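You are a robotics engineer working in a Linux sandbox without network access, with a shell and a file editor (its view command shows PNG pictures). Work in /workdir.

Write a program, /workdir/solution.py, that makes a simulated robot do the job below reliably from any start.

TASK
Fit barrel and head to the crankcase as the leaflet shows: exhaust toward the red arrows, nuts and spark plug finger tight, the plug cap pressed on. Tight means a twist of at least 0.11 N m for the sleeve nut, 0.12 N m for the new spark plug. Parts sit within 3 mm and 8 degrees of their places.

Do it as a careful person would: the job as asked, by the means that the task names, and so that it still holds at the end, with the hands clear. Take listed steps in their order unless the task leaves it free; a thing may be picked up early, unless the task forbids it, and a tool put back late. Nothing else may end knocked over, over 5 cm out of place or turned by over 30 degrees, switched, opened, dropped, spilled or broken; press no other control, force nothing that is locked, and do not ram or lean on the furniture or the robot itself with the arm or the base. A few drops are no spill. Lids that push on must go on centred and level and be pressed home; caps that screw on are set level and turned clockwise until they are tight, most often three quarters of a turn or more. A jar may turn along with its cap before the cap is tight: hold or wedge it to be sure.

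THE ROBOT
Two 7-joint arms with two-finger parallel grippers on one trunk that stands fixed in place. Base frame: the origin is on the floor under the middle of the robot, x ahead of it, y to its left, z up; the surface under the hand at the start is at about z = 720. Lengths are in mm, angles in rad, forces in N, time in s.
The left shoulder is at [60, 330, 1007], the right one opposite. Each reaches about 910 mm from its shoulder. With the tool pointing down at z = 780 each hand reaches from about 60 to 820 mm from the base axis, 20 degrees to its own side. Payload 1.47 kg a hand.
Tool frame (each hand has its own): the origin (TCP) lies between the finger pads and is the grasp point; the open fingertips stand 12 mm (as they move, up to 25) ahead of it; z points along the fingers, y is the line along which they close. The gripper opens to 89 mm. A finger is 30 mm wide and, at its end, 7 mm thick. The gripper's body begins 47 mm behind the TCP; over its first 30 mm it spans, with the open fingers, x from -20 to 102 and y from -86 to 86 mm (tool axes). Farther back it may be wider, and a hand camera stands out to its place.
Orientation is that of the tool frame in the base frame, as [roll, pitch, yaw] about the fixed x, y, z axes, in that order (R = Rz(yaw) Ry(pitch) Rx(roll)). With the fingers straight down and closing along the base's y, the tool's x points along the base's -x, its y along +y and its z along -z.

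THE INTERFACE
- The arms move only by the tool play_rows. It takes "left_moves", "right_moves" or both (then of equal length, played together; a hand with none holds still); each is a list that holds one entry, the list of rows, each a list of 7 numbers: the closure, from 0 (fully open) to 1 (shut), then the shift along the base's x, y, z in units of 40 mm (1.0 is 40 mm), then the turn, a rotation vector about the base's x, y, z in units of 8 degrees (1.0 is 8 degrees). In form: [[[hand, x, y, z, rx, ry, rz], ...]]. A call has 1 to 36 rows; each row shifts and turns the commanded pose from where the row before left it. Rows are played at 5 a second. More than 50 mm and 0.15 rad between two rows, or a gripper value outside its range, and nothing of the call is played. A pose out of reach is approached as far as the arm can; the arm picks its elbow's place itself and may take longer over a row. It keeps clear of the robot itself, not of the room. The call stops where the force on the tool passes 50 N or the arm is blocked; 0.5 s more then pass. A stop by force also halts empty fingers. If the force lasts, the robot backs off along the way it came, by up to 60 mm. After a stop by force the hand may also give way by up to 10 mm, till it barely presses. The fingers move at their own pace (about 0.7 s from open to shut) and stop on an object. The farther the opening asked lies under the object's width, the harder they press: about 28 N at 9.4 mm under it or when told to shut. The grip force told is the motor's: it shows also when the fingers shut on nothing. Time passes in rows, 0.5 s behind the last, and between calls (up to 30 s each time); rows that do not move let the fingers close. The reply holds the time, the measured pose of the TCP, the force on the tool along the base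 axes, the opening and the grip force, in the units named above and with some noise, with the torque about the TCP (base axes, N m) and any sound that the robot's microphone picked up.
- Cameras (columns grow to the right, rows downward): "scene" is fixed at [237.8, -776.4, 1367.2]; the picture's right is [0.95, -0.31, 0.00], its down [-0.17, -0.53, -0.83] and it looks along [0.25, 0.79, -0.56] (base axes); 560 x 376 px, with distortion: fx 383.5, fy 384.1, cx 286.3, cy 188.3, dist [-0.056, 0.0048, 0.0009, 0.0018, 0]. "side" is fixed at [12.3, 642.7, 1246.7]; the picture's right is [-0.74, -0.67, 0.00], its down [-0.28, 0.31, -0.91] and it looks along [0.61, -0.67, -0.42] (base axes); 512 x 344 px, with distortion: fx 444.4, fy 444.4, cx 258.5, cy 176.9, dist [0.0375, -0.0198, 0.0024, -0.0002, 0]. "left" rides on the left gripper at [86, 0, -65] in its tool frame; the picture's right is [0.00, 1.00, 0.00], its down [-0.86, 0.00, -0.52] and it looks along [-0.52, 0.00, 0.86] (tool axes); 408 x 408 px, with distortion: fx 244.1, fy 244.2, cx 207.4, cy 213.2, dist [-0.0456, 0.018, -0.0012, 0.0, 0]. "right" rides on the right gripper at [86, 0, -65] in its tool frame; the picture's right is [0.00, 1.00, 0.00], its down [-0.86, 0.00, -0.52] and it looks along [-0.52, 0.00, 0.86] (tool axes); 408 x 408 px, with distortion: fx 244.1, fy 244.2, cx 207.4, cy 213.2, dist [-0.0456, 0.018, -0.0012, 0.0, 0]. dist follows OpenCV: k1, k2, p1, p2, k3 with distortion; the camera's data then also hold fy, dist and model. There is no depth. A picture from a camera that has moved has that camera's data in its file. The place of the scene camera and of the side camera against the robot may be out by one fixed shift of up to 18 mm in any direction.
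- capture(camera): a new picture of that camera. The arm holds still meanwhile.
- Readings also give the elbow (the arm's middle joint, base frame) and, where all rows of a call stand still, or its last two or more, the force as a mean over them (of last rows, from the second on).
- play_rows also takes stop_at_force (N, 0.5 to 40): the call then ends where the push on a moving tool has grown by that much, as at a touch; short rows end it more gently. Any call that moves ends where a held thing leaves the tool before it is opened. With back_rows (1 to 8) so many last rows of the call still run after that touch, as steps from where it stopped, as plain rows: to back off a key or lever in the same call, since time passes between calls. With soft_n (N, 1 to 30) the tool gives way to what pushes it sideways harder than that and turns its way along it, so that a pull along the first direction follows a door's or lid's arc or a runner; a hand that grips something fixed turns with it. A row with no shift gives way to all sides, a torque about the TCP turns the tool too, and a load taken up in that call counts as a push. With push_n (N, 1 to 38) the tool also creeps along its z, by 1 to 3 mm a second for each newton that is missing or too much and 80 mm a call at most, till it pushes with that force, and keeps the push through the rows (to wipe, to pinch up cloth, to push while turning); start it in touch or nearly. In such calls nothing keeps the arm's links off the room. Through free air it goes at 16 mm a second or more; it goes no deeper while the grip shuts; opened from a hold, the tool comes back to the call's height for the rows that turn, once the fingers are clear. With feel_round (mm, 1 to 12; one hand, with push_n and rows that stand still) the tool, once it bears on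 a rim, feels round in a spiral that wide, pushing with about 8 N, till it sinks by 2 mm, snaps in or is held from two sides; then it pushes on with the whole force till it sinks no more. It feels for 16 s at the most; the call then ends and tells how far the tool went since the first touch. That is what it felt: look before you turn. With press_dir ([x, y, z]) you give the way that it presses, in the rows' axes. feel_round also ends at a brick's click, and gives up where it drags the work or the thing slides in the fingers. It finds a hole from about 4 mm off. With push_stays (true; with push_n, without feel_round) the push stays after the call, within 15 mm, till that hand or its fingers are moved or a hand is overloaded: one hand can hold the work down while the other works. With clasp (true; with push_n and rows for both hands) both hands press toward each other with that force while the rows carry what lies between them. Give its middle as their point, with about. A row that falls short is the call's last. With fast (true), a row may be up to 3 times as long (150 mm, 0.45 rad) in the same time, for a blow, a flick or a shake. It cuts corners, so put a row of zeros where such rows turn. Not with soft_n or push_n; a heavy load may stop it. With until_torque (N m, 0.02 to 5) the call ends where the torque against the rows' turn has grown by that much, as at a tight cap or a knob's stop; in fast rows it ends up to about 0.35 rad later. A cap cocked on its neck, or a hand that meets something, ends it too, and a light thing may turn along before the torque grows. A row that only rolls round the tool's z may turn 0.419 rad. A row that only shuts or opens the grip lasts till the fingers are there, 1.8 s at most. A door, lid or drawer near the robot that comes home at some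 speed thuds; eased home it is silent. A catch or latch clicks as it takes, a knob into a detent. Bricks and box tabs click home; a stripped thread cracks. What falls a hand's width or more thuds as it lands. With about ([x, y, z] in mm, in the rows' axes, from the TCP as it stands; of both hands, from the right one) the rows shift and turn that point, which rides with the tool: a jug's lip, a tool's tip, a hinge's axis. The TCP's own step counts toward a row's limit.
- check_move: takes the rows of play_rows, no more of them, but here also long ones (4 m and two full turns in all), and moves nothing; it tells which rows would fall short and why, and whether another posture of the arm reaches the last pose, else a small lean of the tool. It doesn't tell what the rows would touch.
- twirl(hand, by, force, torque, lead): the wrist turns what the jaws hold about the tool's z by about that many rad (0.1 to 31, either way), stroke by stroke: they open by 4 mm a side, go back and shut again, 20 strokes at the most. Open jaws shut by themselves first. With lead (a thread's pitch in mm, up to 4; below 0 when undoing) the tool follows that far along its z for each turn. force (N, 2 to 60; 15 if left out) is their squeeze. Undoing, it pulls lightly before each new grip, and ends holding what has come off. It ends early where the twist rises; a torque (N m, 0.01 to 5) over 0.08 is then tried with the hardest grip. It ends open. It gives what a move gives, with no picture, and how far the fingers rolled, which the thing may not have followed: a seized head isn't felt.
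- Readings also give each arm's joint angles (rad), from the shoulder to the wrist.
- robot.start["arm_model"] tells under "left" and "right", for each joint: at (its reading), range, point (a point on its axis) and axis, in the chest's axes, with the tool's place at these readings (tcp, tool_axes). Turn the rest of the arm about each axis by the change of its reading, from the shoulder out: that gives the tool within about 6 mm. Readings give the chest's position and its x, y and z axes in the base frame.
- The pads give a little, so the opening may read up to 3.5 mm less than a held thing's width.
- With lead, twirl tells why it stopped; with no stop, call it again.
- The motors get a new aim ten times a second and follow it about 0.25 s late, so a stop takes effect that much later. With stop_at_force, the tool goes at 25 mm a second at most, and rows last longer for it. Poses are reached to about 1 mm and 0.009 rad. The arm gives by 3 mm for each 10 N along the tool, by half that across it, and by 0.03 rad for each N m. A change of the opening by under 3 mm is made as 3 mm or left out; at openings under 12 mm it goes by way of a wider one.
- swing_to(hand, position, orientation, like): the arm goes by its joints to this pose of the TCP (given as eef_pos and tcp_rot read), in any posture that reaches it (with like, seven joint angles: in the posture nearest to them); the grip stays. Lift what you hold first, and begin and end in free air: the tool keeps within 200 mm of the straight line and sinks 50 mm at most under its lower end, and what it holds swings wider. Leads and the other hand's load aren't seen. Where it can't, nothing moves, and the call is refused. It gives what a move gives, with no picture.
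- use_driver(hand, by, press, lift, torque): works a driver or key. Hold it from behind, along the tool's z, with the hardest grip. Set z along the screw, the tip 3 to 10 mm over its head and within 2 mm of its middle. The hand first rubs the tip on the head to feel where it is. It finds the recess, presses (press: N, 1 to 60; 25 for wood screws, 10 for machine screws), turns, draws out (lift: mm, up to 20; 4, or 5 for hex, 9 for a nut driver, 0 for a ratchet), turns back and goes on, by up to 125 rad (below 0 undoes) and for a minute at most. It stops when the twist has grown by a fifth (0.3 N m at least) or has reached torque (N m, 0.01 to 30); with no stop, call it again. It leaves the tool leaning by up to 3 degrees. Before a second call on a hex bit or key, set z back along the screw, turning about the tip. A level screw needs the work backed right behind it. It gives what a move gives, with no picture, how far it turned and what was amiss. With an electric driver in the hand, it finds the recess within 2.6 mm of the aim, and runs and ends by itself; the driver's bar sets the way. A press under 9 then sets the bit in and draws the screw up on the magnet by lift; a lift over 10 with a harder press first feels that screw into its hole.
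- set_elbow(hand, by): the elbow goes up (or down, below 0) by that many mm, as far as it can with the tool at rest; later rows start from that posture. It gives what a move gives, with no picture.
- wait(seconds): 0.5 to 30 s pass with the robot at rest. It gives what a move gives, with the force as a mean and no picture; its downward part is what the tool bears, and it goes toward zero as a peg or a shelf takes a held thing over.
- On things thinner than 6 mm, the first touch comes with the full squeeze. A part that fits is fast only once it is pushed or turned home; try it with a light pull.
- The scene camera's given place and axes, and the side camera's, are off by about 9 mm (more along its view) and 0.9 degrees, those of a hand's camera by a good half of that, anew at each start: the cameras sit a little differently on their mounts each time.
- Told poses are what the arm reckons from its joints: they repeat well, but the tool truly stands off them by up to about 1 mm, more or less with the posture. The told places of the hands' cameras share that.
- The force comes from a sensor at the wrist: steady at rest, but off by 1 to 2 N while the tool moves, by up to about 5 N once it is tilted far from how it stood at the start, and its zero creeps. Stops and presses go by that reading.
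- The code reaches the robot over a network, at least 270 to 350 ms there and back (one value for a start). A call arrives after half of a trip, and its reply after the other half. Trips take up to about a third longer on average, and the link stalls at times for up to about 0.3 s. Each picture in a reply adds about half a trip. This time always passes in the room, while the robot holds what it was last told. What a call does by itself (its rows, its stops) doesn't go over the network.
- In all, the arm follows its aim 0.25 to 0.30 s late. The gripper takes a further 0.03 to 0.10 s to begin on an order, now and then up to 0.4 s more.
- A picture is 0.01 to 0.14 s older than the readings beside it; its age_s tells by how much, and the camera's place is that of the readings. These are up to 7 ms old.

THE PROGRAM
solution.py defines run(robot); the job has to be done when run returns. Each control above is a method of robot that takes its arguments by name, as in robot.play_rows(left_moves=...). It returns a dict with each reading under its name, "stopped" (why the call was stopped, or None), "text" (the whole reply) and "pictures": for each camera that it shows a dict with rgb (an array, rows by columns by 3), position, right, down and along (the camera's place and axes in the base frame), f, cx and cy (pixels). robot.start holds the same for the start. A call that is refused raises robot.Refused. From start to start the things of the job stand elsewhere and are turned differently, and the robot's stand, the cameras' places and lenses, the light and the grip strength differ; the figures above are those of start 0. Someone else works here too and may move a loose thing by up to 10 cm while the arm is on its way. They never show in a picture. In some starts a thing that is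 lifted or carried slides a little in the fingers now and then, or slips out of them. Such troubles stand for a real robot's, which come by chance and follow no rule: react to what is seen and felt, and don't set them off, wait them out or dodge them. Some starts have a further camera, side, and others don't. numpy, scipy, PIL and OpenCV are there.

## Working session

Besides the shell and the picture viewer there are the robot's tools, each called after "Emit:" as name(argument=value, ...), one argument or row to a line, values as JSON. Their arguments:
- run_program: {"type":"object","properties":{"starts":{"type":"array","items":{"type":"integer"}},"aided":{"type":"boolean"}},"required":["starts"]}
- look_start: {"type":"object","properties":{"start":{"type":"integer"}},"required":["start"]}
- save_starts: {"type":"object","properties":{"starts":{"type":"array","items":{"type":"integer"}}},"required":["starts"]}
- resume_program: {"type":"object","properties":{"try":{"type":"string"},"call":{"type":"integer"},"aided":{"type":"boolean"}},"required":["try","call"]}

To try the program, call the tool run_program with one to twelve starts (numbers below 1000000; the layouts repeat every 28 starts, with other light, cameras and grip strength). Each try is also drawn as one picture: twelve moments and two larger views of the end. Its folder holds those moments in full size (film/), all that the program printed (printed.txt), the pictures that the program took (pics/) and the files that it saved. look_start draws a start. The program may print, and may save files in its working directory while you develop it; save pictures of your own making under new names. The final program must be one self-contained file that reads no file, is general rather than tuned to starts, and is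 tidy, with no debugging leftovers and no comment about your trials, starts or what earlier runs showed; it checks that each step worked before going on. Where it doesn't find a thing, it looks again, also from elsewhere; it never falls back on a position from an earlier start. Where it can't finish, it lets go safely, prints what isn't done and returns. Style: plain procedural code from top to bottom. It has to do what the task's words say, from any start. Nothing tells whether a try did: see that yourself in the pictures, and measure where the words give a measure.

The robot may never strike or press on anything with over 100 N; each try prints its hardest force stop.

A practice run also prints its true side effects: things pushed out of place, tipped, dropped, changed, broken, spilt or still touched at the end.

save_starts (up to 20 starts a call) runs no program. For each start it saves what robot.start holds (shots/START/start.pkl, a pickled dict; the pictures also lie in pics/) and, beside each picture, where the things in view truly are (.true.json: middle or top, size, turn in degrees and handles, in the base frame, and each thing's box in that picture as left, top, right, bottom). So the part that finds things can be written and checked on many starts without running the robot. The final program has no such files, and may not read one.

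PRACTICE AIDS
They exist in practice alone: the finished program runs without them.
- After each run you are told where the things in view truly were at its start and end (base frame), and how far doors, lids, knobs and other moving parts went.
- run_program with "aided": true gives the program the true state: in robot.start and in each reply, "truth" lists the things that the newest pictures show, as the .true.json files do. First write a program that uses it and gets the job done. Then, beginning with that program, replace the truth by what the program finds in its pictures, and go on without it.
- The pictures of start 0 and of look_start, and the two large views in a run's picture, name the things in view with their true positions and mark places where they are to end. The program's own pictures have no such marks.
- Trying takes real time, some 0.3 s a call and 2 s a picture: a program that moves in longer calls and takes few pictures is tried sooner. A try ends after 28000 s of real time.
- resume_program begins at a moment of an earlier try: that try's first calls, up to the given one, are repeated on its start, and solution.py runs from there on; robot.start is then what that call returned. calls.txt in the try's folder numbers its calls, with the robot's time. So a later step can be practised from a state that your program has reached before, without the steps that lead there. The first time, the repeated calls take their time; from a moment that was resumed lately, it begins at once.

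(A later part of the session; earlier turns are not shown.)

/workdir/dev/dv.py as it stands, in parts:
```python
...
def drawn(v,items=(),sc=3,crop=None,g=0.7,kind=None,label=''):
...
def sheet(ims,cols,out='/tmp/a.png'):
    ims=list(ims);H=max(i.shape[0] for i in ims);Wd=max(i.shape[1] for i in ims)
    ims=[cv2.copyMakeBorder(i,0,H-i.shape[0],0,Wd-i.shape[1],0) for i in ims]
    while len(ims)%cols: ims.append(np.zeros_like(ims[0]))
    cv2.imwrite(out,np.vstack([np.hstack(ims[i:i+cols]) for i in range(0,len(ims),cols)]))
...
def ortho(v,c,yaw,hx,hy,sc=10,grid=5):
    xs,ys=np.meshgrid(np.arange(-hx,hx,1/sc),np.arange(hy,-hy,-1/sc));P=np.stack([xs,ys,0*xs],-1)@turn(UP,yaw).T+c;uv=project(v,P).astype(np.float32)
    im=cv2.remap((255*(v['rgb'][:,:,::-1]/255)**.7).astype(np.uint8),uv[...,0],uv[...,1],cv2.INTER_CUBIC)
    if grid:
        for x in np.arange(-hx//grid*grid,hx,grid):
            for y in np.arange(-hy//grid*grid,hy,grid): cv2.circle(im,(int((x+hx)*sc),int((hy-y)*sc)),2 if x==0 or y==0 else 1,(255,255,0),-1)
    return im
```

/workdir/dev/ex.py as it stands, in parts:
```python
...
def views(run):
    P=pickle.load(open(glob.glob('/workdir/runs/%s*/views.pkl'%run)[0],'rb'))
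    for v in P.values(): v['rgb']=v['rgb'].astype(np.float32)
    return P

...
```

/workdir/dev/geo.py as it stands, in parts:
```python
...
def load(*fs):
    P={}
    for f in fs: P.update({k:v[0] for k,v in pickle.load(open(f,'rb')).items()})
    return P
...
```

```bash
cd /workdir; cat src/c_plan.py; cat dev/off.py; cat /tmp/t.py
```

```text
# ---------------------------------------------------------------- planning

def options(p, R, cost, balls, lifts, without=None, least=0.5, hands=HANDS):
    """Of these tool poses, those that a hand reaches with room to spare at each lift: (cost, hand, index, posture).

    The posture is that at the last lift. After a trouble the order is shuffled a little, to try something else."""
    blocks, found = obstacles(without), []
    gap = np.min([gaps(p[:, None] + lift * UP + balls[:, :3] @ R.transpose(0, 2, 1), balls[:, 3], blocks)
                  for lift in lifts], 0)
    cost = cost + (np.maximum(10 - gap[:, balls[:, 3] > 0], 0) / 6).max(1) ** 2 + np.maximum(3 - gap.min(1), 0) / 4
    clear = np.flatnonzero(gap.min(1) >= least)
    for hand in hands:
        near = clear[np.linalg.norm(p[clear] - 270 * R[clear, :, 2] - shoulder(hand), axis=1) < 740]
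        near = near[np.argsort(cost[near])[:260]]
        if not len(near):
            continue
        around = np.vstack([blocks, other_arm(hand, W['home'][other(hand)])])
        first, short = inverse(hand, p[near] + lifts[-1] * UP, R[near])
        last, shorter = inverse(hand, p[near] + lifts[0] * UP, R[near], first)
        good = (short < 0.5) & (shorter < 0.5) & (hand_gap(p[near] + lifts[-1] * UP, R[near], balls, around) > least)
        total = cost[near] + W['dice'].uniform(0, 0.01 + W['shuffle'], len(near)) + 0.5 * (hand != W['busy'])
        for q in (first, last):
            good &= usable(hand, q) & (arm_gap(hand, q, around) > 5)
            total += strain(hand, q)[0] / 2 + 4 * np.maximum(1 - q[:, 3], 0) + 2 * np.maximum(0.15 - q[:, 5], 0)
        found += [(total[k], hand, near[k], first[k]) for k in np.flatnonzero(good)]
    return sorted(found, key=lambda option: option[0])


def go(hand, q, p, R, width=None):
    """Parks the other arm and brings this one to a planned pose, with the jaws at this width."""
    park(other(hand))
    W['busy'] = hand
    if width is not None and width < opening(hand) - 2:
        jaws(hand, width)
    travel(hand, q, p, R)
    if width is not None and width > opening(hand) + 2:
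        jaws(hand, width)


def in_clear_view(places, target, blocks, skip=22.):
    """Whether the lines from these places to the target pass all blocks."""
    reach = np.linalg.norm(places - target, axis=1)[:, None]
    steps = skip + (reach - skip) * np.linspace(0, 1, 24) ** 1.5
    return gaps(target + steps[..., None] * unit(places - target)[:, None], np.zeros(24), blocks).min(1) > 3


def look_at(target, towards, distance, without=None, hands=HANDS):
    """Takes a picture of the target from about this direction and distance."""
    R = np.array([tool(yaw, tilt) for yaw in range(0, 360, 15) for tilt in (0, 14, 28, 42, 56)])
    rays = unit(np.array([[-0.35, 0, 0.94], [-0.1, 0, 1], [-0.62, 0, 0.78], [-0.3, 0.35, 0.9], [-0.3, -0.35, 0.9]]))
    way = np.concatenate([R @ ray for ray in rays])
    cost = (np.degrees(np.arccos(np.clip(-way @ unit(towards), -1, 1))) / 9) ** 2
    cost += np.repeat([0, 0.5, 0.5, 1, 1], len(R))
    R, places = np.tile(R, (len(rays), 1, 1)), target - distance * way
    keep = in_clear_view(places, target, obstacles(without)) & (cost < 40)
    p, R = (places - R @ CAMERA)[keep], R[keep]
    found = options(p, R, cost[keep], hand_balls(60), [0], least=14, hands=hands) if keep.any() else []
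    if not found:
        raise Trouble('no pose from which to look at %s' % np.round(target))
    _, hand, k, q = found[0]
    go(hand, q, p[k], R[k], None if 50 < opening(hand) else 60)
    return look(hand)


def pinch(spot, yaw, tilt, depth, width):
    """The tool pose whose fingers reach that deep below a spot, with the spot midway across the pads."""
    R, slope = tool(yaw, tilt), np.tan(np.radians(tilt)) + 1e-9
    back, front = -depth * slope, min(depth / slope, 30 * np.hypot(1, slope) - depth * slope)
    return spot - depth * UP - turn(UP, yaw)[:, 0] * (back + front) / 2 - R @ [-15, 0, tip(width)], R


def wall_grip(top, yaw, tilt, side):
    """The tool pose with one finger in the barrel's bore and one on the fins at that side."""
    t, depth = np.radians(tilt), 24 - 0.6 * tilt
    back = -15 * np.cos(t) - (depth + 15 * np.sin(t)) * np.tan(t)
    front = min(15 * np.cos(t), depth / np.tan(t + 1e-6))
    inside = np.sqrt(23.4 ** 2 - ((front - back) / 2) ** 2)
    R = tool(yaw, tilt)
    return top + turn(UP, yaw) @ [-(back + front) / 2, side * (inside + 45) / 2, -depth] - R @ [0, 0, tip(45 - inside)], R


def grips(part):
    """Groups of ways to take a part so that it can be fitted at once: (width, opening, [(p, R, cost)])."""
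    p, R, name, kind = part['p'], part['R'], part['kind'], KINDS[part['kind']]
    width, yaw, ways = kind['width'], heading(R[:, 0]), []
    raised = p[2] - kind['rest'] > ground(p) + 6
    if name.endswith('gasket'):
        for quarter in range(4):
            for tilt in (0, 8, 15, 22):
                Rt = tool(yaw + 90 * quarter, tilt)
                ways.append((p - Rt @ [0, 0, tip(width) - 6], Rt, abs(tilt - 8) / 10) if raised
                            else (*pinch(p, yaw + 90 * quarter, tilt, 1, width), tilt))
        return [(width, OPEN, ways)]
    if name == 'barrel':
        return [(width, 42, [(*wall_grip(p, yaw + 90 * quarter, tilt, side), tilt / 4 + quarter % 2)
                             for quarter in range(4) for side in (1, -1) for tilt in (0, 6, 10, 14, 18)])]
    if name == 'head':
        return [(width, OPEN, [(*pinch(p + 24.4 * UP, yaw + half, tilt, 9.4, width), tilt / 6)
                               for half in (0, 180) for tilt in (0, 6, 10, 14, 18)])]
    if name == 'washer':
        for yaw in range(0, 360, 15):
            for tilt in (0, 6, 10, 14, 18, 23):
                Rt = tool(yaw, tilt)
                ways.append((p - Rt @ [-min(tilt, 10), 0, tip(width) - 3], Rt, tilt / 8) if raised
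                            else (*pinch(p, yaw, tilt, 1, width), tilt))
        return [(width, 28, ways)]
    axis = R[:, 2]
    for yaw in range(0, 360, 15) if abs(axis[2]) > 0.95 else (heading(axis), heading(-axis)):
        for tilt in range(0, 61, 5):
            lean = np.degrees(np.arccos(-tool(yaw, tilt)[:, 2] @ axis))
            for less in (0, 1.2, 2.4) if lean < 58 else ():
                ways.append((*pinch(p + kind['hold'] * axis, yaw, tilt, kind['rest'] - 0.7 - less, width),
                             less + (max(lean - 42, 0) / 10) ** 2 + (max(tilt - 45, 0) / 10) ** 2))
    return [(width, width + spare, [(a, b, c + (14 - spare) / 3) for a, b, c in ways]) for spare in (14, 7) if ways]


def rough_grips(part):
    """Groups of ways to take a nut, the plug or the cap so as to lay it down better: across it or by its ends."""
    p, axis, kind = part['p'], part['R'][:, 2], KINDS[part['kind']]
    length, depth, groups = 2 * kind['box'][1][2], kind['rest'] - 0.7, []
    spots = [(p + along * axis, abs(along) / 8) for along in (0, -8, 8)]
    if part['kind'] == 'plug':
        spots = [(p - 9.8 * axis, 0), (p + 17 * axis, 2)]
    upright = abs(axis[2]) > 0.9
    for skew in range(-90, 90, 15) if upright else (0, -18, 18, -35, 35):
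        ways = [(*pinch(spot, heading(axis) + half + skew, tilt, depth - less, 2 * kind['radius']),
                 cost + less + (0 if upright else abs(skew) / 6 + abs(tilt - 15) / 20))
                for spot, cost in spots for half in (0, 180) for tilt in (0, 12, 24, 35, 45, 55) for less in (0, 2)]
        wider = 0 if upright else length * abs(np.sin(np.radians(skew))) * 0.8
        groups.append((2 * kind['radius'], 2 * kind['radius'] + 11 + wider, ways))
    for skew in (0, -15, 15) if abs(axis[2]) < 0.3 else ():
        ways = [(*pinch(p, heading(axis) + side + skew, tilt, depth, length), 2 + abs(skew) / 5 + abs(tilt - 15) / 20)
                for side in (90, -90) for tilt in (0, 12, 24, 35, 45, 55)]
        groups.append((length, min(length + 13, OPEN), ways))
    return groups


def ground(p):
    """The height of the board, or beside it of the bench."""
    x, y, _ = (p - at(-30, 0, 0)) @ W['engine'][1]
    return BOARD if abs(x) < 165 and abs(y) < 390 else BENCH


def grip_options(part, groups, hands=HANDS):
    """The grips that can be made, best first."""
    found = []
    for width, wide, ways in groups:
        p, R, cost = map(np.array, zip(*ways))
        rise = KINDS[part['kind']].get('radius', 0) + {'barrel': 36, 'head': 30}.get(part['kind'], 22)
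        balls = np.vstack([hand_balls(wide), hand_balls(width)])
        found += [dict(cost=total, hand=hand, p=p[k], R=R[k], q=q, width=width, opening=wide, rise=rise)
                  for total, hand, k, q in options(p, R, cost, balls, [0, 8, rise], part, 0.3, hands)]
    return sorted(found, key=lambda grip: grip['cost'])


def in_tool(p, R, part):
    """A part's pose in the frame of the tool at p, R."""
    return dict(kind=part['kind'], p=R.T @ (part['p'] - p), R=R.T @ part['R'])


def seat_options(hand, held, place, had):
    """Tool poses that bring a held part to where it is let go on the engine; had: the part's axes before."""
    name, kind = held['kind'], KINDS[held['kind']]
    yaws = np.arange(0., 360, 360 / {'barrel': 1, 'head': 2, 'base gasket': 4, 'head gasket': 4}.get(name, 24))
    R = W['exhaust'] @ turn(UP, yaws) @ held['R'].T
    cost = np.zeros(len(R))
    if name.endswith('gasket'):
        cost = 4. * (np.einsum('nij,ij->n', R @ held['R'], had) < 2)
    p = [place[0], place[1], kind['low']] - R @ held['p']
    rise = kind['entry'] - kind['low'] + 14
    balls = hand_balls(min(kind['width'] + 8, OPEN))
    return [dict(cost=total, p=p[k] + rise * UP, R=R[k], q=q)
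            for total, _, k, q in options(p, R, cost, balls, np.linspace(0, rise, 5), None, 0.3, [hand])]


def plan_fitting(part, place):
    """The best grip with which a hand can take the part straight to its place, if there is one."""
    plans, tried = [], dict.fromkeys(HANDS, 0)
    for grip in grip_options(part, grips(part)):
        if plans and grip['cost'] > min(total for total, _ in plans) - 0.5 or tried[grip['hand']] > 24:
            continue
        tried[grip['hand']] += 1 + 4 * bool(plans)
        seats = seat_options(grip['hand'], in_tool(grip['p'], grip['R'], part), place, part['R'])
        plans += [(grip['cost'] + seat['cost'], grip) for seat in seats[:1]]
    return min(plans, key=lambda plan: plan[0])[1] if plans else None


def laying_options(hand, held, width):
    """Tool poses that lay a held part on a free spot of the board, a rod with its lower end away from the robot."""
    kind, ways = KINDS[held['kind']], []
    spots = np.array([at(x, y, BOARD) for x in (-150, -115, -70, -20, 25) for y in range(-345, 346, 46)])
    size = np.abs(kind['box']).max()
    blocks = obstacles()
    room = gaps(spots[:, None] + 30 * UP, np.zeros(1), blocks[blocks[:, 8] > BOARD + 1] * [1, 1, 1, 1, 1, 1, 1, 0, 2])[:, 0]
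    turns = [tool(yaw, tilt) for yaw in range(0, 360, 20) for tilt in (0, 15, 30, 45)]
    if 'radius' not in kind:
        turns = turn(UP, np.arange(0., 360, 30)) @ held['R'].T
    corners = np.stack(np.meshgrid(*np.transpose(kind['box'])), -1).reshape(-1, 3)
    for spot, free in zip(spots, room):
        outward = min((spot - shoulder(side) for side in HANDS), key=np.linalg.norm) * [1, 1, 0]
        for R in turns if free > min(size + 12, 39) else ():
            axis = R @ held['R'][:, 2]
            cost = abs(np.linalg.norm(outward) - 560) / 120 + max(39.9 - free, 0) / 4
            if 'radius' in kind:
                off = np.degrees(np.arccos(np.clip(-unit(axis * [1, 1, 0]) @ unit(outward), -1, 1)))
                cost += (off / 40) ** 2 + 4 * abs(axis[2]) + 50 * (abs(axis[2]) > 0.8)
                height = kind['box'][1][2] * abs(axis[2]) + kind['rest'] * np.hypot(*axis[:2])
            else:
                height = -corners[:, 2].min()
            ways.append((spot + (height + 4) * UP - R @ held['p'], R, cost))
    if not ways:
        return []
    p, R, cost = map(np.array, zip(*sorted(ways, key=lambda way: way[2])[:900]))
    return [dict(cost=total, p=p[k] + 25 * UP, R=R[k], q=q)
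            for total, _, k, q in options(p, R, cost, hand_balls(min(width + 12, OPEN)), [0, 25], None, 0, [hand])]


def plan_shifting(part):
    """The best grip with which a hand can lay a rod that lies awkwardly somewhere better."""
    plans, tried = [], dict.fromkeys(HANDS, 0)
    for grip in grip_options(part, rough_grips(part)):
        if tried[grip['hand']] < 12:
            tried[grip['hand']] += 1 + 3 * bool(plans)
            spots = laying_options(grip['hand'], in_tool(grip['p'], grip['R'], part), grip['width'])
            plans += [(grip['cost'] + spot['cost'], grip) for spot in spots[:1]]
    if not plans:
        raise Trouble('no way to take the %s' % part['kind'])
    return min(plans, key=lambda plan: plan[0])[1]


def plan_strokes(spot, width, depth):
    """How to turn an upright hexagon whose top is at spot when it is home: hand, tilt, first yaw, sweep, posture."""
    balls = hand_balls(1.155 * width + 7)
    for tilt, sweep in ((0, 240), (0, 120), (10, 120), (18, 120), (26, 120), (16, 60), (24, 60), (32, 60)):
        yaws = np.arange(-240, 241, 20)
        p, R = map(np.array, zip(*[pinch(spot, yaw, tilt, depth, width) for yaw in yaws]))
        found, plans = options(p, R, 0. * yaws, balls, [0, 8, 30]), []
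        for hand in HANDS:
            reached = {k: (cost, q) for cost, side, k, q in found if side == hand}
            for first in reached:
                arc = [reached.get(first - k) for k in range(sweep // 20 + 2)]
                if all(arc) and np.abs(np.diff([q for _, q in arc], axis=0)).max() < 1:
                    plans.append((np.mean([cost for cost, _ in arc]), hand, tilt, yaws[first], sweep, arc[0][1]))
        if plans:
            return min(plans, key=lambda plan: plan[0])[1:]
    raise Trouble('no hand reaches the place to turn it')
def build(name,k,place):
    if name=='barrel': W['built'].update(barrel=block(place,45,45,BARREL_TOP,corner=16),exhaust=block(at(-57,0,0),14,13,880,830))
    if name=='head': W['built'].update(head=block(place,45,45,930.6,corner=10),boss=block(place,13.7,13.7,940.2,corner=13.7))
    if name=='nut': W['built']['nut %d'%k]=block(place,8,8,952.5,corner=8)
    if name=='plug': W['built'].update(hexagon=block(place,12,12,957.2,corner=12),plug=block(place,6,6,995.5,corner=6))
NAMES={'cylinder barrel':'barrel','finned head':'head','sleeve nut':'nut','new spark plug':'plug','plug cap':'cap','washer':'washer','base gasket':'base gasket','head gasket':'head gasket'}
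def true_part(name,c,yaw,tilt):
    k=NAMES[name];p=np.array(c,float);R=turn(UP,yaw+90)
    if k=='barrel': p=p+R@[12.3,0,0];p[2]+=41.7
    elif k=='head': p[2]-=19
    elif k=='washer': p[2]+=.6
    elif 'gasket' in k: p[2]+=.5
    else:
        R=turn(UP,yaw+(0 if k=='plug' else 90))@turn([0,1,0],tilt)@turn(UP,30)
        if tilt==90 and k=='plug': p[2]+=.5
    return dict(kind=k,p=p,R=R)
def world(L):
    T=lay.layouts()[L];c=lay.centre(T);st=pickle.load(open('/workdir/shots/%d/start.pkl'%L,'rb'));learn_arms(st);W['now']=dict(st)
    W.update(engine=(np.array([*c,0.]),np.eye(3)),exhaust=np.eye(3),dice=np.random.default_rng(0),shuffle=0,busy='left',held=None);W['fixtures']=fixtures()
    W['built']={'stud %d'%k:block(at(*s),3.5,3.5,938,800,3.5) for k,s in enumerate(STUDS)};W['built']['piston']=block(at(0,0,0),23,23,873.5,corner=23)
    W['home']={h:inverse(h,np.array([shoulder(h)*[1,1.7,1]+[190,0,90]]),tool(40*np.sign(shoulder(h)[1]))[None])[0][0] for h in HANDS}
    W['loose']=[true_part(t['name'],t['c'],t['yaw'],t['tilt']) for t in T if t['name'] in NAMES]
exec(open('/workdir/dev/dv.py').read())
import sys;sys.path.insert(0,'/workdir/dev');import lay
exec(open('/workdir/dev/off.py').read())
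for L in map(int,sys.argv[1:]):
    world(L);t=time.time();out=[]
    for n,name in enumerate(['base gasket','barrel','head gasket','head']+['washer']*4+['nut']*4+['plug','cap']):
        c=[p for p in W['loose'] if p['kind']==name]
        if not c: out.append(name+':?');build(name,n%4,at(*STUDS[n%4]) if name in('washer','nut') else at(0,0,0));continue
        part=c[0];place=at(*STUDS[n%4]) if name in('washer','nut') else at(0,0,0);s=name[:6]
        for flip in ((0,1) if 'radius' in KINDS[name] else (0,)):
            if flip: part['R']=part['R']@turn([1,0,0],180)
            g=plan_fitting(part,place);tag=''
            if g is None and 'radius' in KINDS[name]:
                try: g=plan_shifting(part);tag='S'
                except Trouble: pass
            s+=' FAIL%s'%np.round(part['p'][:2]-at(0,0,0)[:2]) if g is None else ' %s%s%d/%.0f'%(tag,g['hand'][0],round(np.degrees(np.arccos(-g['R'][2,2]))),g['cost'])
        W['loose']=[p for p in W['loose'] if p is not part]
        if name in('nut','plug'):
            try: r=plan_strokes(np.r_[place[:2],952.4 if name=='nut' else 957],*((14,10.5) if name=='nut' else (21,9)));s+=' [%s%d,%d]'%(r[0][0],r[1],r[3])
            except Trouble: s+=' [FAIL]'
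        build(name,n%4,place);out.append(s)
    print(L,'%.0fs'%(time.time()-t),'; '.join(out))
```

```bash
cd /workdir; cat dev/dv.py dev/ex.py dev/lay.py; python dev/lay.py | head -40
```

```text
import pickle,time,glob,os
for f in sorted(glob.glob('/workdir/src/[a-y]_*.py')): exec(compile(open(f).read(),f,'exec'))
np.set_printoptions(precision=2,suppress=True,linewidth=170)
W.update(mount={},wood={})
def old_views(run,names,h,fix=(0,0,0)):
    P=pickle.load(open('/workdir/runs/%s/pics.pkl'%run,'rb'));out=[]
    off=np.load('/workdir/dev/off0_%s.npy'%h)
    for n in names:
        pic,W['now']=P[n];v=as_view(pic,h)
        if h not in W['mount']:
            v['place']=v['place']+v['axes']@(off[:3]+fix);v['axes']=v['axes']@Rotation.from_rotvec(off[3:]).as_matrix();hide_fingers(v)
        out.append(v)
    return out
def drawn(v,items=(),sc=3,crop=None,g=0.7,kind=None,label=''):
    im=(255*(v['rgb'][:,:,::-1]/255)**g).astype(np.uint8) if kind is None else cv2.cvtColor(np.clip(128+2*channel(v,kind),0,255).astype(np.uint8),cv2.COLOR_GRAY2BGR)
    im=cv2.resize(im,None,fx=sc,fy=sc,interpolation=cv2.INTER_CUBIC)
    for shape,p,R in items:
        pts,nn=edge_points(v,shape,p,R);uv=project(v,pts@R.T+p);ok=in_sight(v,uv)
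        for (a,b),o in zip((uv+.5)*sc-.5,ok):
            if abs(a)<1e4 and abs(b)<1e4: cv2.circle(im,(int(round(a)),int(round(b))),1,(0,0,255) if o else (255,0,0),-1)
    if crop:
        u,w=project(v,items[0][1]) if len(crop)==1 else crop[1:];r=int(crop[0]*sc)
        im=cv2.getRectSubPix(im,(2*r,2*r),(int(u*sc),int(w*sc)))
    cv2.putText(im,label,(4,16),0,0.5,(0,255,255),1)
    return im
def sheet(ims,cols,out='/tmp/a.png'):
    ims=list(ims);H=max(i.shape[0] for i in ims);Wd=max(i.shape[1] for i in ims)
    ims=[cv2.copyMakeBorder(i,0,H-i.shape[0],0,Wd-i.shape[1],0) for i in ims]
    while len(ims)%cols: ims.append(np.zeros_like(ims[0]))
    cv2.imwrite(out,np.vstack([np.hstack(ims[i:i+cols]) for i in range(0,len(ims),cols)]))
def lying(yaw): return turn(UP,yaw)@turn([0,1,0],90)@turn(UP,30)
def ortho(v,c,yaw,hx,hy,sc=10,grid=5):
    xs,ys=np.meshgrid(np.arange(-hx,hx,1/sc),np.arange(hy,-hy,-1/sc));P=np.stack([xs,ys,0*xs],-1)@turn(UP,yaw).T+c;uv=project(v,P).astype(np.float32)
    im=cv2.remap((255*(v['rgb'][:,:,::-1]/255)**.7).astype(np.uint8),uv[...,0],uv[...,1],cv2.INTER_CUBIC)
    if grid:
        for x in np.arange(-hx//grid*grid,hx,grid):
            for y in np.arange(-hy//grid*grid,hy,grid): cv2.circle(im,(int((x+hx)*sc),int((hy-y)*sc)),2 if x==0 or y==0 else 1,(255,255,0),-1)
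    return im
exec(open('/workdir/dev/dv.py').read())
PICS={}
def snap(h,name):
    v=look(h);PICS[name]={k:(x.astype(np.uint8) if k=='rgb' else x) for k,x in v.items()};pickle.dump(PICS,open('views.pkl','wb'));return v
def say(h,tag=''):
    r=W['now'];print(tag,r['clock'],r[h+'_eef_pos'],'F',r[h+'_contact_force'],'T',r[h+'_wrist_torque'],'w',r[h+'_gripper_width'],r[h+'_grip_force'],'|',' / '.join(l for l in r['text'].split('\n') if not l.startswith(('left_','right_','clock','chest','left joints','right joints')))[:330])
def truth(*names):
    t=W['robot'].capture(camera='scene').get('truth',[]); t=t['things'] if isinstance(t,dict) else t
    for a in t:
        if any(n in a['name'] for n in names): print('   TRUE',a['name'],a['centre'],a['yaw'],a['tilt'],a['foot_top_z'])
def setup(robot,stack=True):
    W['robot']=robot;W['dice']=np.random.default_rng(0);call('wait',seconds=0.5)
    st=pickle.load(open('/workdir/shots/0/start.pkl','rb'));learn_arms(st)
    W['engine']=(np.array([543,-25,0.]),np.eye(3));W['fixtures']=fixtures()
    W['blocks']={'stack':block(at(0,0,0),45,45,931,800,16),'exhaust':block(at(-57,0,0),14,13,880,830),'boss':block(at(0,0,0),14,14,941,900,14)}
    for k,s in enumerate(STUDS): W['blocks']['stud %d'%k]=block(at(*s),4,4,938,800,4)
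    W['load']={h:np.zeros((0,4)) for h in HANDS};W['asked']={h:(opening(h) if W['now'][h+'_grip_force']<5 else 0) for h in HANDS}
    W['home']={h:inverse(h,np.array([shoulder(h)*[1,1.3,1]+[260,0,90]]),tool(0)[None])[0][0] for h in HANDS}
    W['mount']=pickle.load(open('/workdir/dev/mount0.pkl','rb'))
    call('wait',seconds=0.5)
def goto(h,p,R):
    q,e=inverse(h,np.array([p],float),R[None])
    assert e[0]<1
    travel(h,q[0],np.array(p,float),R)
def views(run):
    P=pickle.load(open(glob.glob('/workdir/runs/%s*/views.pkl'%run)[0],'rb'))
    for v in P.values(): v['rgb']=v['rgb'].astype(np.float32)
    return P

def begin(robot):
    W['robot']=robot;W['dice']=np.random.default_rng(0);W['now']=dict(robot.start);learn_arms(robot.start)
    t=robot.start['truth'];t=t['things'] if isinstance(t,dict) else t
    c=[np.array(a['centre'][:2])-d for n,d in (('crankcase',(0,0)),('base gasket',(70,185)),('head gasket',(70,300))) for a in t if a['name']==n][0]
    W['engine']=(np.array([c[0],c[1],0.]),np.eye(3));W['fixtures']=fixtures();W['blocks']={'stack':block(at(0,0,0),45,45,940,800,16)}
    W['load']={h:np.zeros((0,4)) for h in HANDS};W['asked']={h:OPEN for h in HANDS}
    W['home']={h:inverse(h,np.array([shoulder(h)*[1,1.3,1]+[260,0,90]]),tool(0)[None])[0][0] for h in HANDS}
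    for h in HANDS: travel(h,W['home'][h])
    PICS['engine']=dict(rgb=np.zeros(1),c=c)
def top(*names,cam='right',z=900):
    t=W['robot'].capture(camera=cam).get('truth',[]); t=t['things'] if isinstance(t,dict) else t
    print('   ',[(a['name'],a['centre'],a['yaw'],a['tilt'],a['foot_top_z']) for a in t if a['centre'][2]>z and any(n in a['name'] for n in names)])
def aim(h,target,yaw,tilt,dist):
    R=tool(yaw,tilt);pl,ax=W['mount'][h];d=unit(ax[:,2]-0.15*ax[:,1]);goto(h,np.array(target,float)-R@(pl+dist*d),R)
import re,ast
def layouts():
    L={};k=None
    for l in open('/workdir/truth.txt'):
        if l.startswith('=='): k=int(l.split()[1]);L[k]=[]
        else:
            m=re.match(r'\s+([a-z ]+) (\[.*?\]) (\[.*?\]) (\S+) (\S+) (\[.*\])',l)
            L[k].append(dict(name=m[1],c=ast.literal_eval(m[2]),yaw=float(m[4]),tilt=float(m[5]),z=ast.literal_eval(m[6])))
    return L
def centre(T):
    for n,d in (('crankcase',(0,0)),('base gasket',(70,185)),('head gasket',(70,300))):
        for t in T:
            if t['name']==n: return [t['c'][0]-d[0],t['c'][1]-d[1]]
if __name__=='__main__':
    for k,T in layouts().items():
        cc=centre(T)
        print(k,'CC(%d,%d)'%tuple(cc[:2]),' '.join('%s(%d,%d%s)'%({'cylinder barrel':'B','finned head':'H','sleeve nut':'n','new spark plug':'P','plug cap':'C'}[t['name']],t['c'][0]-cc[0],t['c'][1]-cc[1],'' if (t['tilt'] in(0,90) and t['z'][0]>731) else ',t%d z%d'%(t['tilt'],t['c'][2])) for t in T if t['name'] in('cylinder barrel','finned head','sleeve nut','new spark plug','plug cap')))
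0 CC(543,-25) B(-139,179) H(-50,315) n(-154,-167) n(-27,-140) n(-15,-379) n(98,-99) P(103,95) C(-124,63)
1 CC(393,325) B(-82,310) H(-150,17) n(-147,-316) n(153,-21,t180 z737) n(-7,-334) n(40,-156) P(143,-254,t74 z735) C(-96,-319)
2 CC(493,25) B(-67,180) H(-97,300) n(-27,-155) n(115,-36) n(-72,-304) n(-33,-354) P(-103,-98) C(-140,-229)
3 CC(693,-25) B(-67,180) H(-34,354) n(164,-4,t90 z727) n(54,-379) n(-39,-315) n(-131,-210) P(-137,33) C(-59,-131)
4 CC(693,25) B(-140,133) H(-92,339) n(-118,-339) n(-122,-165) n(145,-212,t117 z734) n(-26,-154) P(-135,10) C(-3,-275)
5 CC(543,75) B(-133,176) H(-130,347) n(-78,-222) n(128,-25) n(121,-228) n(-114,-13) P(32,-140) C(15,-360)
6 CC(493,25) B(-121,176) H(-112,357) n(-61,-319) n(-155,-228) n(-145,-70) n(-125,-122) P(-40,-353) C(57,-388)
7 CC(693,25) B(-67,180) H(-79,361) n(-22,-237) n(-129,71) n(-155,-101) n(-109,-315) P(37,-355) C(-125,-254)
8 CC(493,25) B(-67,180) H(-109,354) n(-130,-138) n(8,-267) n(-163,-182) n(-28,-266) P(-45,-376) C(3,-186)
9 CC(493,-75) B(-97,186) H(-50,315) n(-112,-99) n(147,1,t90 z727) n(-42,-349) n(-111,-219) P(-156,-289) C(-112,-156)
10 CC(593,-25) B(-67,180) H(-113,317) n(141,57,t126 z736) n(98,-3) n(-117,-337) n(-70,-318) P(-144,-226) C(-129,-117)
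11 CC(643,-25) B(-78,178) H(-93,352) n(-137,-186) n(73,-348) n(-71,-122) n(-32,-156) P(-104,-12,t106 z744) C(-29,-326)
12 CC(493,25) B(-93,177) H(-134,310) n(-112,22) n(-58,-283) n(-138,-159) n(-111,-327) P(-100,-272) C(105,-19)
13 CC(593,-75) B(-56,228) H(-124,361) n(109,-207) n(-101,-157) n(-159,-14) n(119,-99) P(-55,-353) C(-7,-116)
14 CC(543,75) B(-135,190) H(-32,347) n(9,-271) n(-59,-226) n(153,-106,t90 z727) n(98,-353) P(68,-401,t90 z731) C(22,-344)
15 CC(693,25) B(-86,212) H(-31,365) n(40,-125) n(130,-218) n(70,-382) n(48,-345) P(-141,12) C(-102,-161)
16 CC(493,25) B(-67,180) H(-70,343) n(112,-136) n(-37,-325) n(4,-383) n(146,-255,t64 z734) P(-154,-76) C(-101,-63)
17 CC(643,-25) B(-98,172) H(-81,317) n(-128,-249) n(-11,-112) n(-55,-353) n(40,-348) P(77,-353) C(-17,-377)
18 CC(593,-25) B(-110,181) H(-50,315) n(-142,-272) n(55,118) n(-46,-376) n(124,-228) P(-95,-214) C(-55,-133)
19 CC(493,25) B(-94,189) H(-57,357) n(-95,-298) n(-34,-218) n(114,-131) n(-105,-173) P(-132,-214) C(-17,-345)
20 CC(643,-75) B(-67,180) H(-132,321) n(105,-90) n(-59,-302) n(-158,-155) n(42,-387) P(-122,-230) C(-29,-268)
21 CC(493,25) B(-67,180) H(-110,370) n(98,-376) n(-130,-332) n(-130,-144) n(142,-68,t126 z736) P(-129,82) C(-159,28)
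22 CC(593,-75) B(-67,180) H(-41,295) n(-65,-262) n(-146,92) n(101,-222) n(-93,-301) P(-163,-42) C(-100,-341)
23 CC(493,-75) B(-112,186) H(-44,362) n(126,-279) n(103,7) n(-100,-347) n(-114,-150) P(116,49) C(130,-173)
24 CC(543,-25) B(-118,180) H(-109,345) n(-60,-154) n(-104,-105) n(129,3) n(-83,-363) P(-33,-282) C(-159,-69)
25 CC(493,25) B(-61,227) H(-61,362) n(-1,127) n(59,-399,t90 z727) n(-130,-84) n(-104,-309) P(-157,-15) C(21,-195)
26 CC(593,25) B(-83,175) H(-119,345) n(-39,-202) n(110,52) n(-22,-254) n(-102,-320) P(-102,-268) C(-52,-141)
27 CC(593,-175) B(-127,188) H(-54,368) n(97,-123) n(-59,-375) n(25,-139) n(54,-359) P(-20,-151) C(-22,-209)
```

View /workdir/start0/pics/000_scene.png

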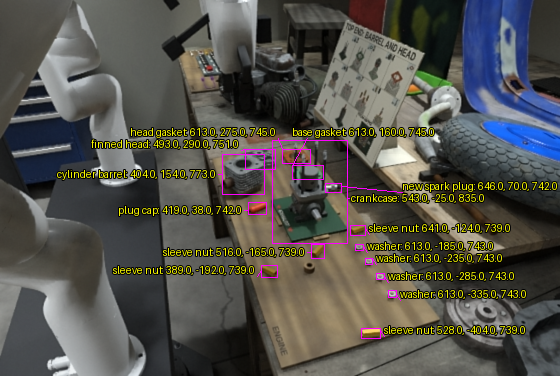

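```bash
cd /workdir; ls runs; for r in runs/*; do echo $r $(ls $r | tr '\n' ' ') $(ls $r/pics 2>/dev/null | wc -l); done | cut -c1-200; cat > /tmp/v.py <<'E'
exec(open('/workdir/dev/ex.py').read())
for r in ('014','015_start0','016_start2','017','018','019','020'):
    try: print(r,list(views(r)))
    except Exception as e: print(r,e)
E
python /tmp/v.py
```

```text
003_start0
004_start0
005_start0
006_start0
007_start0
008_start0
009_start0
011_start0
012_start0
013_start0
014_start0
015_start0
015_start1
015_start11
015_start3
015_start4
015_start6
016_start12
016_start19
016_start2
016_start8
017_start0
018_start0
019_start0
020_start0
runs/003_start0 calls.txt film film.png pics printed.txt solution.py 10
runs/004_start0 calls.txt film film.png pics pics.pkl printed.txt solution.py 28
runs/005_start0 calls.txt film film.png pics pics.pkl printed.txt solution.py 48
runs/006_start0 calls.txt film film.png pics pics.pkl printed.txt solution.py 38
runs/007_start0 calls.txt film film.png pics printed.txt solution.py 8
runs/008_start0 calls.txt film film.png pics pics.pkl printed.txt solution.py 54
runs/009_start0 calls.txt film film.png pics pics.pkl printed.txt solution.py 72
runs/011_start0 calls.txt film film.png pics pics.pkl printed.txt solution.py 58
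runs/012_start0 calls.txt film film.png pics pics.pkl printed.txt solution.py 22
runs/013_start0 calls.txt film film.png pics pics.pkl printed.txt solution.py 56
runs/014_start0 calls.txt film film.png pics printed.txt solution.py views.pkl 24
runs/015_start0 calls.txt film film.png pics printed.txt solution.py views.pkl 44
runs/015_start1 film film.png pics printed.txt solution.py 8
runs/015_start11 calls.txt film film.png pics printed.txt solution.py views.pkl 38
runs/015_start3 calls.txt film film.png pics printed.txt solution.py views.pkl 24
runs/015_start4 film film.png pics printed.txt solution.py 8
runs/015_start6 calls.txt film film.png pics printed.txt solution.py views.pkl 44
runs/016_start12 calls.txt film film.png pics printed.txt solution.py views.pkl 40
runs/016_start19 calls.txt film film.png pics printed.txt solution.py views.pkl 40
runs/016_start2 calls.txt film film.png pics printed.txt solution.py views.pkl 40
runs/016_start8 calls.txt film film.png pics printed.txt solution.py views.pkl 40
runs/017_start0 calls.txt film film.png pics printed.txt solution.py state.pkl views.pkl 30
runs/018_start0 calls.txt film film.png pics printed.txt solution.py views.pkl 24
runs/019_start0 calls.txt film film.png pics printed.txt solution.py views.pkl 18
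runs/020_start0 calls.txt film film.png pics printed.txt solution.py views.pkl 10
014 ['w_look', 'w_grip', 'w_hover', 'w_hover2', 'w_down', 'w_done', 'n_look', 'n_grip', 'n_lift']
015_start0 ['left c0', 'left c1', 'left c2', 'left c3', 'left c4', 'left f88', 'left f60', 'left f30', 'left f10', 'right c0', 'right c1', 'right c2', 'right c3', 'right c4', 'right f88', 'right f60', 'right f30', 'right f10']
016_start2 ['engine', 'left c0', 'left c1', 'left c2', 'left c3', 'left f88', 'left f60', 'left f30', 'left f10', 'right c0', 'right c1', 'right c2', 'right c3', 'right f88', 'right f60', 'right f30', 'right f10']
017 ['w_look', 'w_hover', 'w_hover2', 'w_down', 'w_done', 'n_look', 'n_grip', 'n_lift', 'n_hover', 'n_hover2', 'n_down']
018 ['top', 'around', 'tw0', 'tw1', 'tw2']
019 ['tight', 'plug1', 'plug2', 'cap0', 'cap1', 'cap2']
020 ['top25', 'top0']
```

```bash
cd /workdir; cat > /tmp/v.py <<'E'
exec(open('/workdir/dev/ex.py').read())
a=views('014');b=views('017');c=views('019')
sheet([drawn(v,sc=1.4,label=n) for n,v in [('w_look',a['w_look']),('w_grip',a['w_grip']),('w_done',b['w_done']),('n_hover',b['n_hover']),('plug1',c['plug1']),('cap1',c['cap1'])]],3)
P=pickle.load(open('/workdir/runs/005_start0/pics.pkl','rb'));print(list(P))
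P=pickle.load(open('/workdir/runs/008_start0/pics.pkl','rb'));print(list(P))
P=pickle.load(open('/workdir/runs/006_start0/pics.pkl','rb'));print(list(P))
P=pickle.load(open('/workdir/runs/004_start0/pics.pkl','rb'));print(list(P))
E
python /tmp/v.py
```

```text
['grip_side', 'grip_open', 'grip_0.1', 'self_0.1', 'grip_0.5', 'self_0.5', 'grip_0.8', 'self_0.8', 'grip_1', 'self_1', 'cc_side_hi', 'cc_side_lo', 'cc_side_45', 'nut_a', 'nut_b', 'head_side', 'leaf1', 'leaf2', 'leaf3', 'bar_side']
['g_hold', 'g_hover', 'g_hover_r', 'g_in', 'g_in_r', 'g_down', 'g_down_r', 'g_open', 'g_open_r', 'b_look', 'b_grip', 'b_lift', 'b_hover', 'b_hover_r', 'b_down', 'b_down_r']
['g90', 'g90t', 'g180', 'g180t', 'g180u', 'g270t', 'g270', 'g180b', 'cc_a', 'cc_b', 'cc_c', 'cc_d', 'rep0', 'rep1', 'rep2']
['bar_top', 'bar_top2', 'head_top', 'head_top2', 'hg', 'bg', 'cc', 'cc2', 'nut', 'wash']
```

View /tmp/a.png

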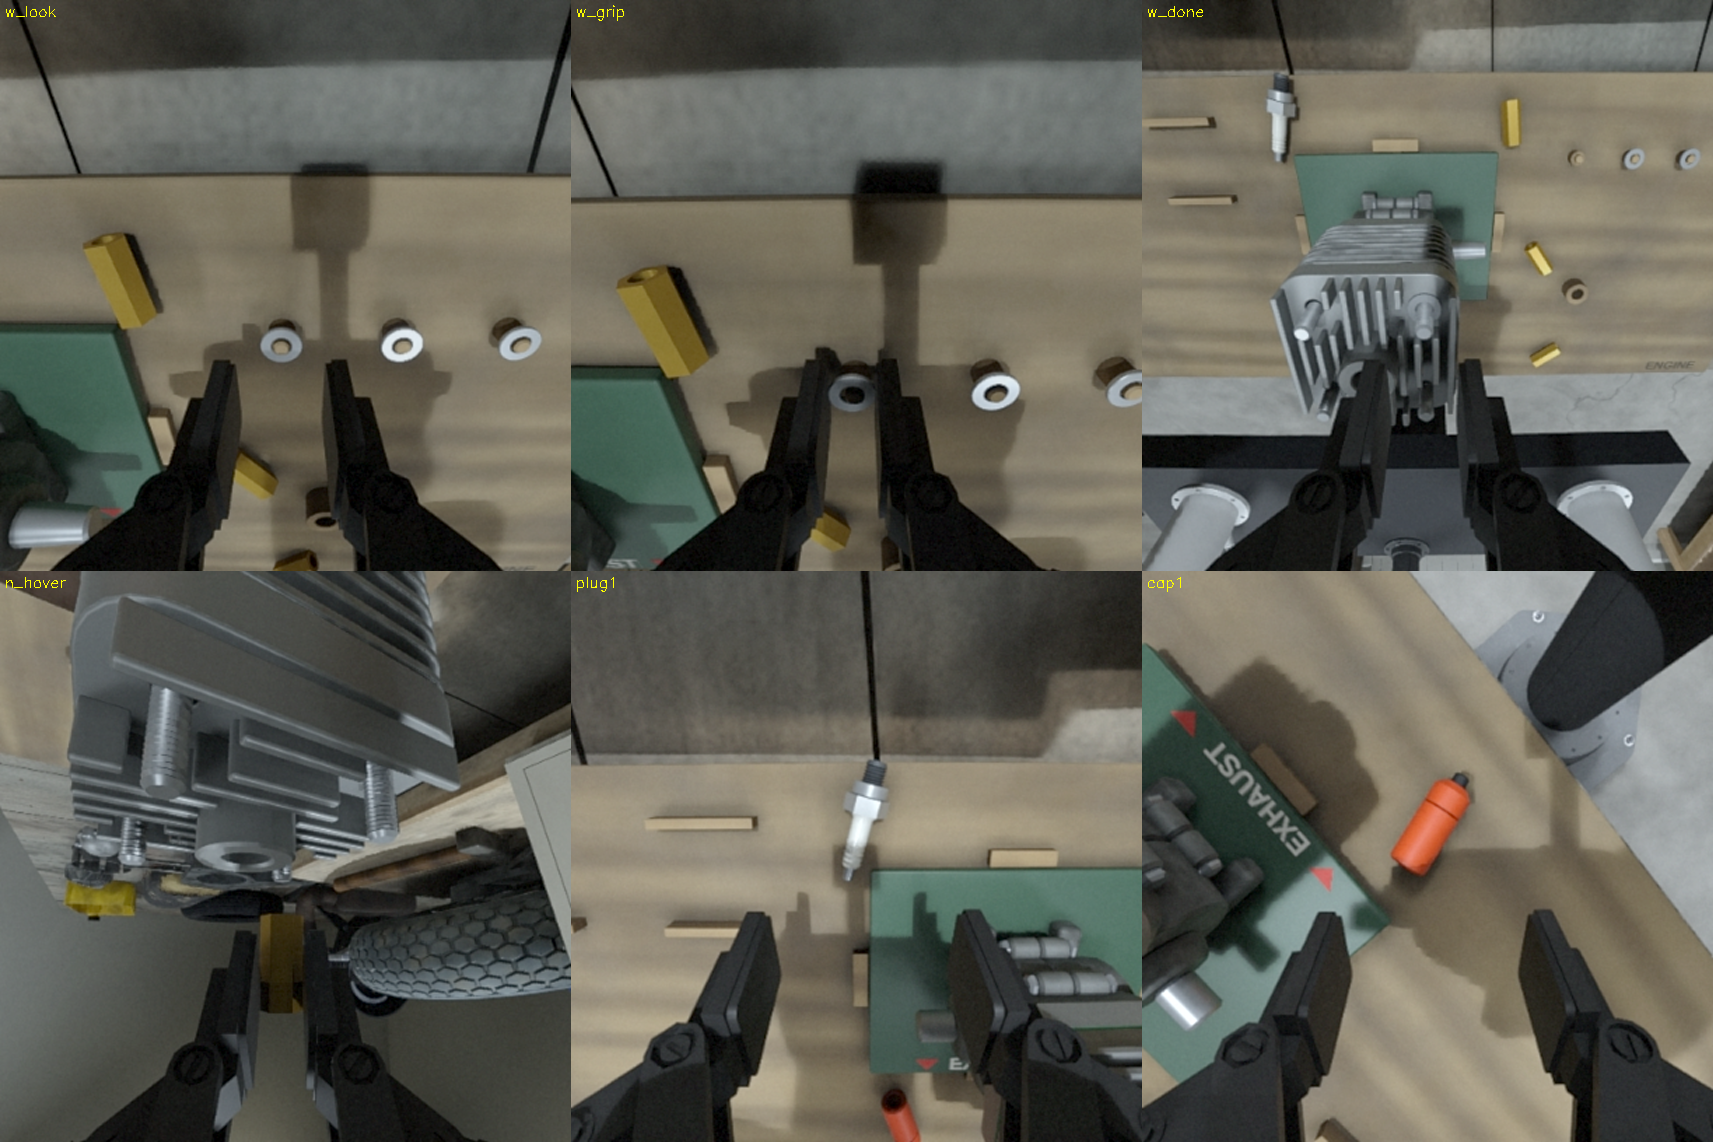

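```bash
cd /workdir; cat > /tmp/v.py <<'E'
exec(open('/workdir/dev/ex.py').read())
a=views('014');b=views('017');c=views('019')
sheet([ortho(c['plug1'],np.array([613,160,744.]),0,50,50,sc=6,grid=10),ortho(b['w_done'],np.array([613,160,744.]),0,50,50,sc=6,grid=10),ortho(b['w_done'],np.array([613,-185,742.]),0,20,20,sc=15,grid=5)],3)
E
python /tmp/v.py
```

```text
(no output)
```

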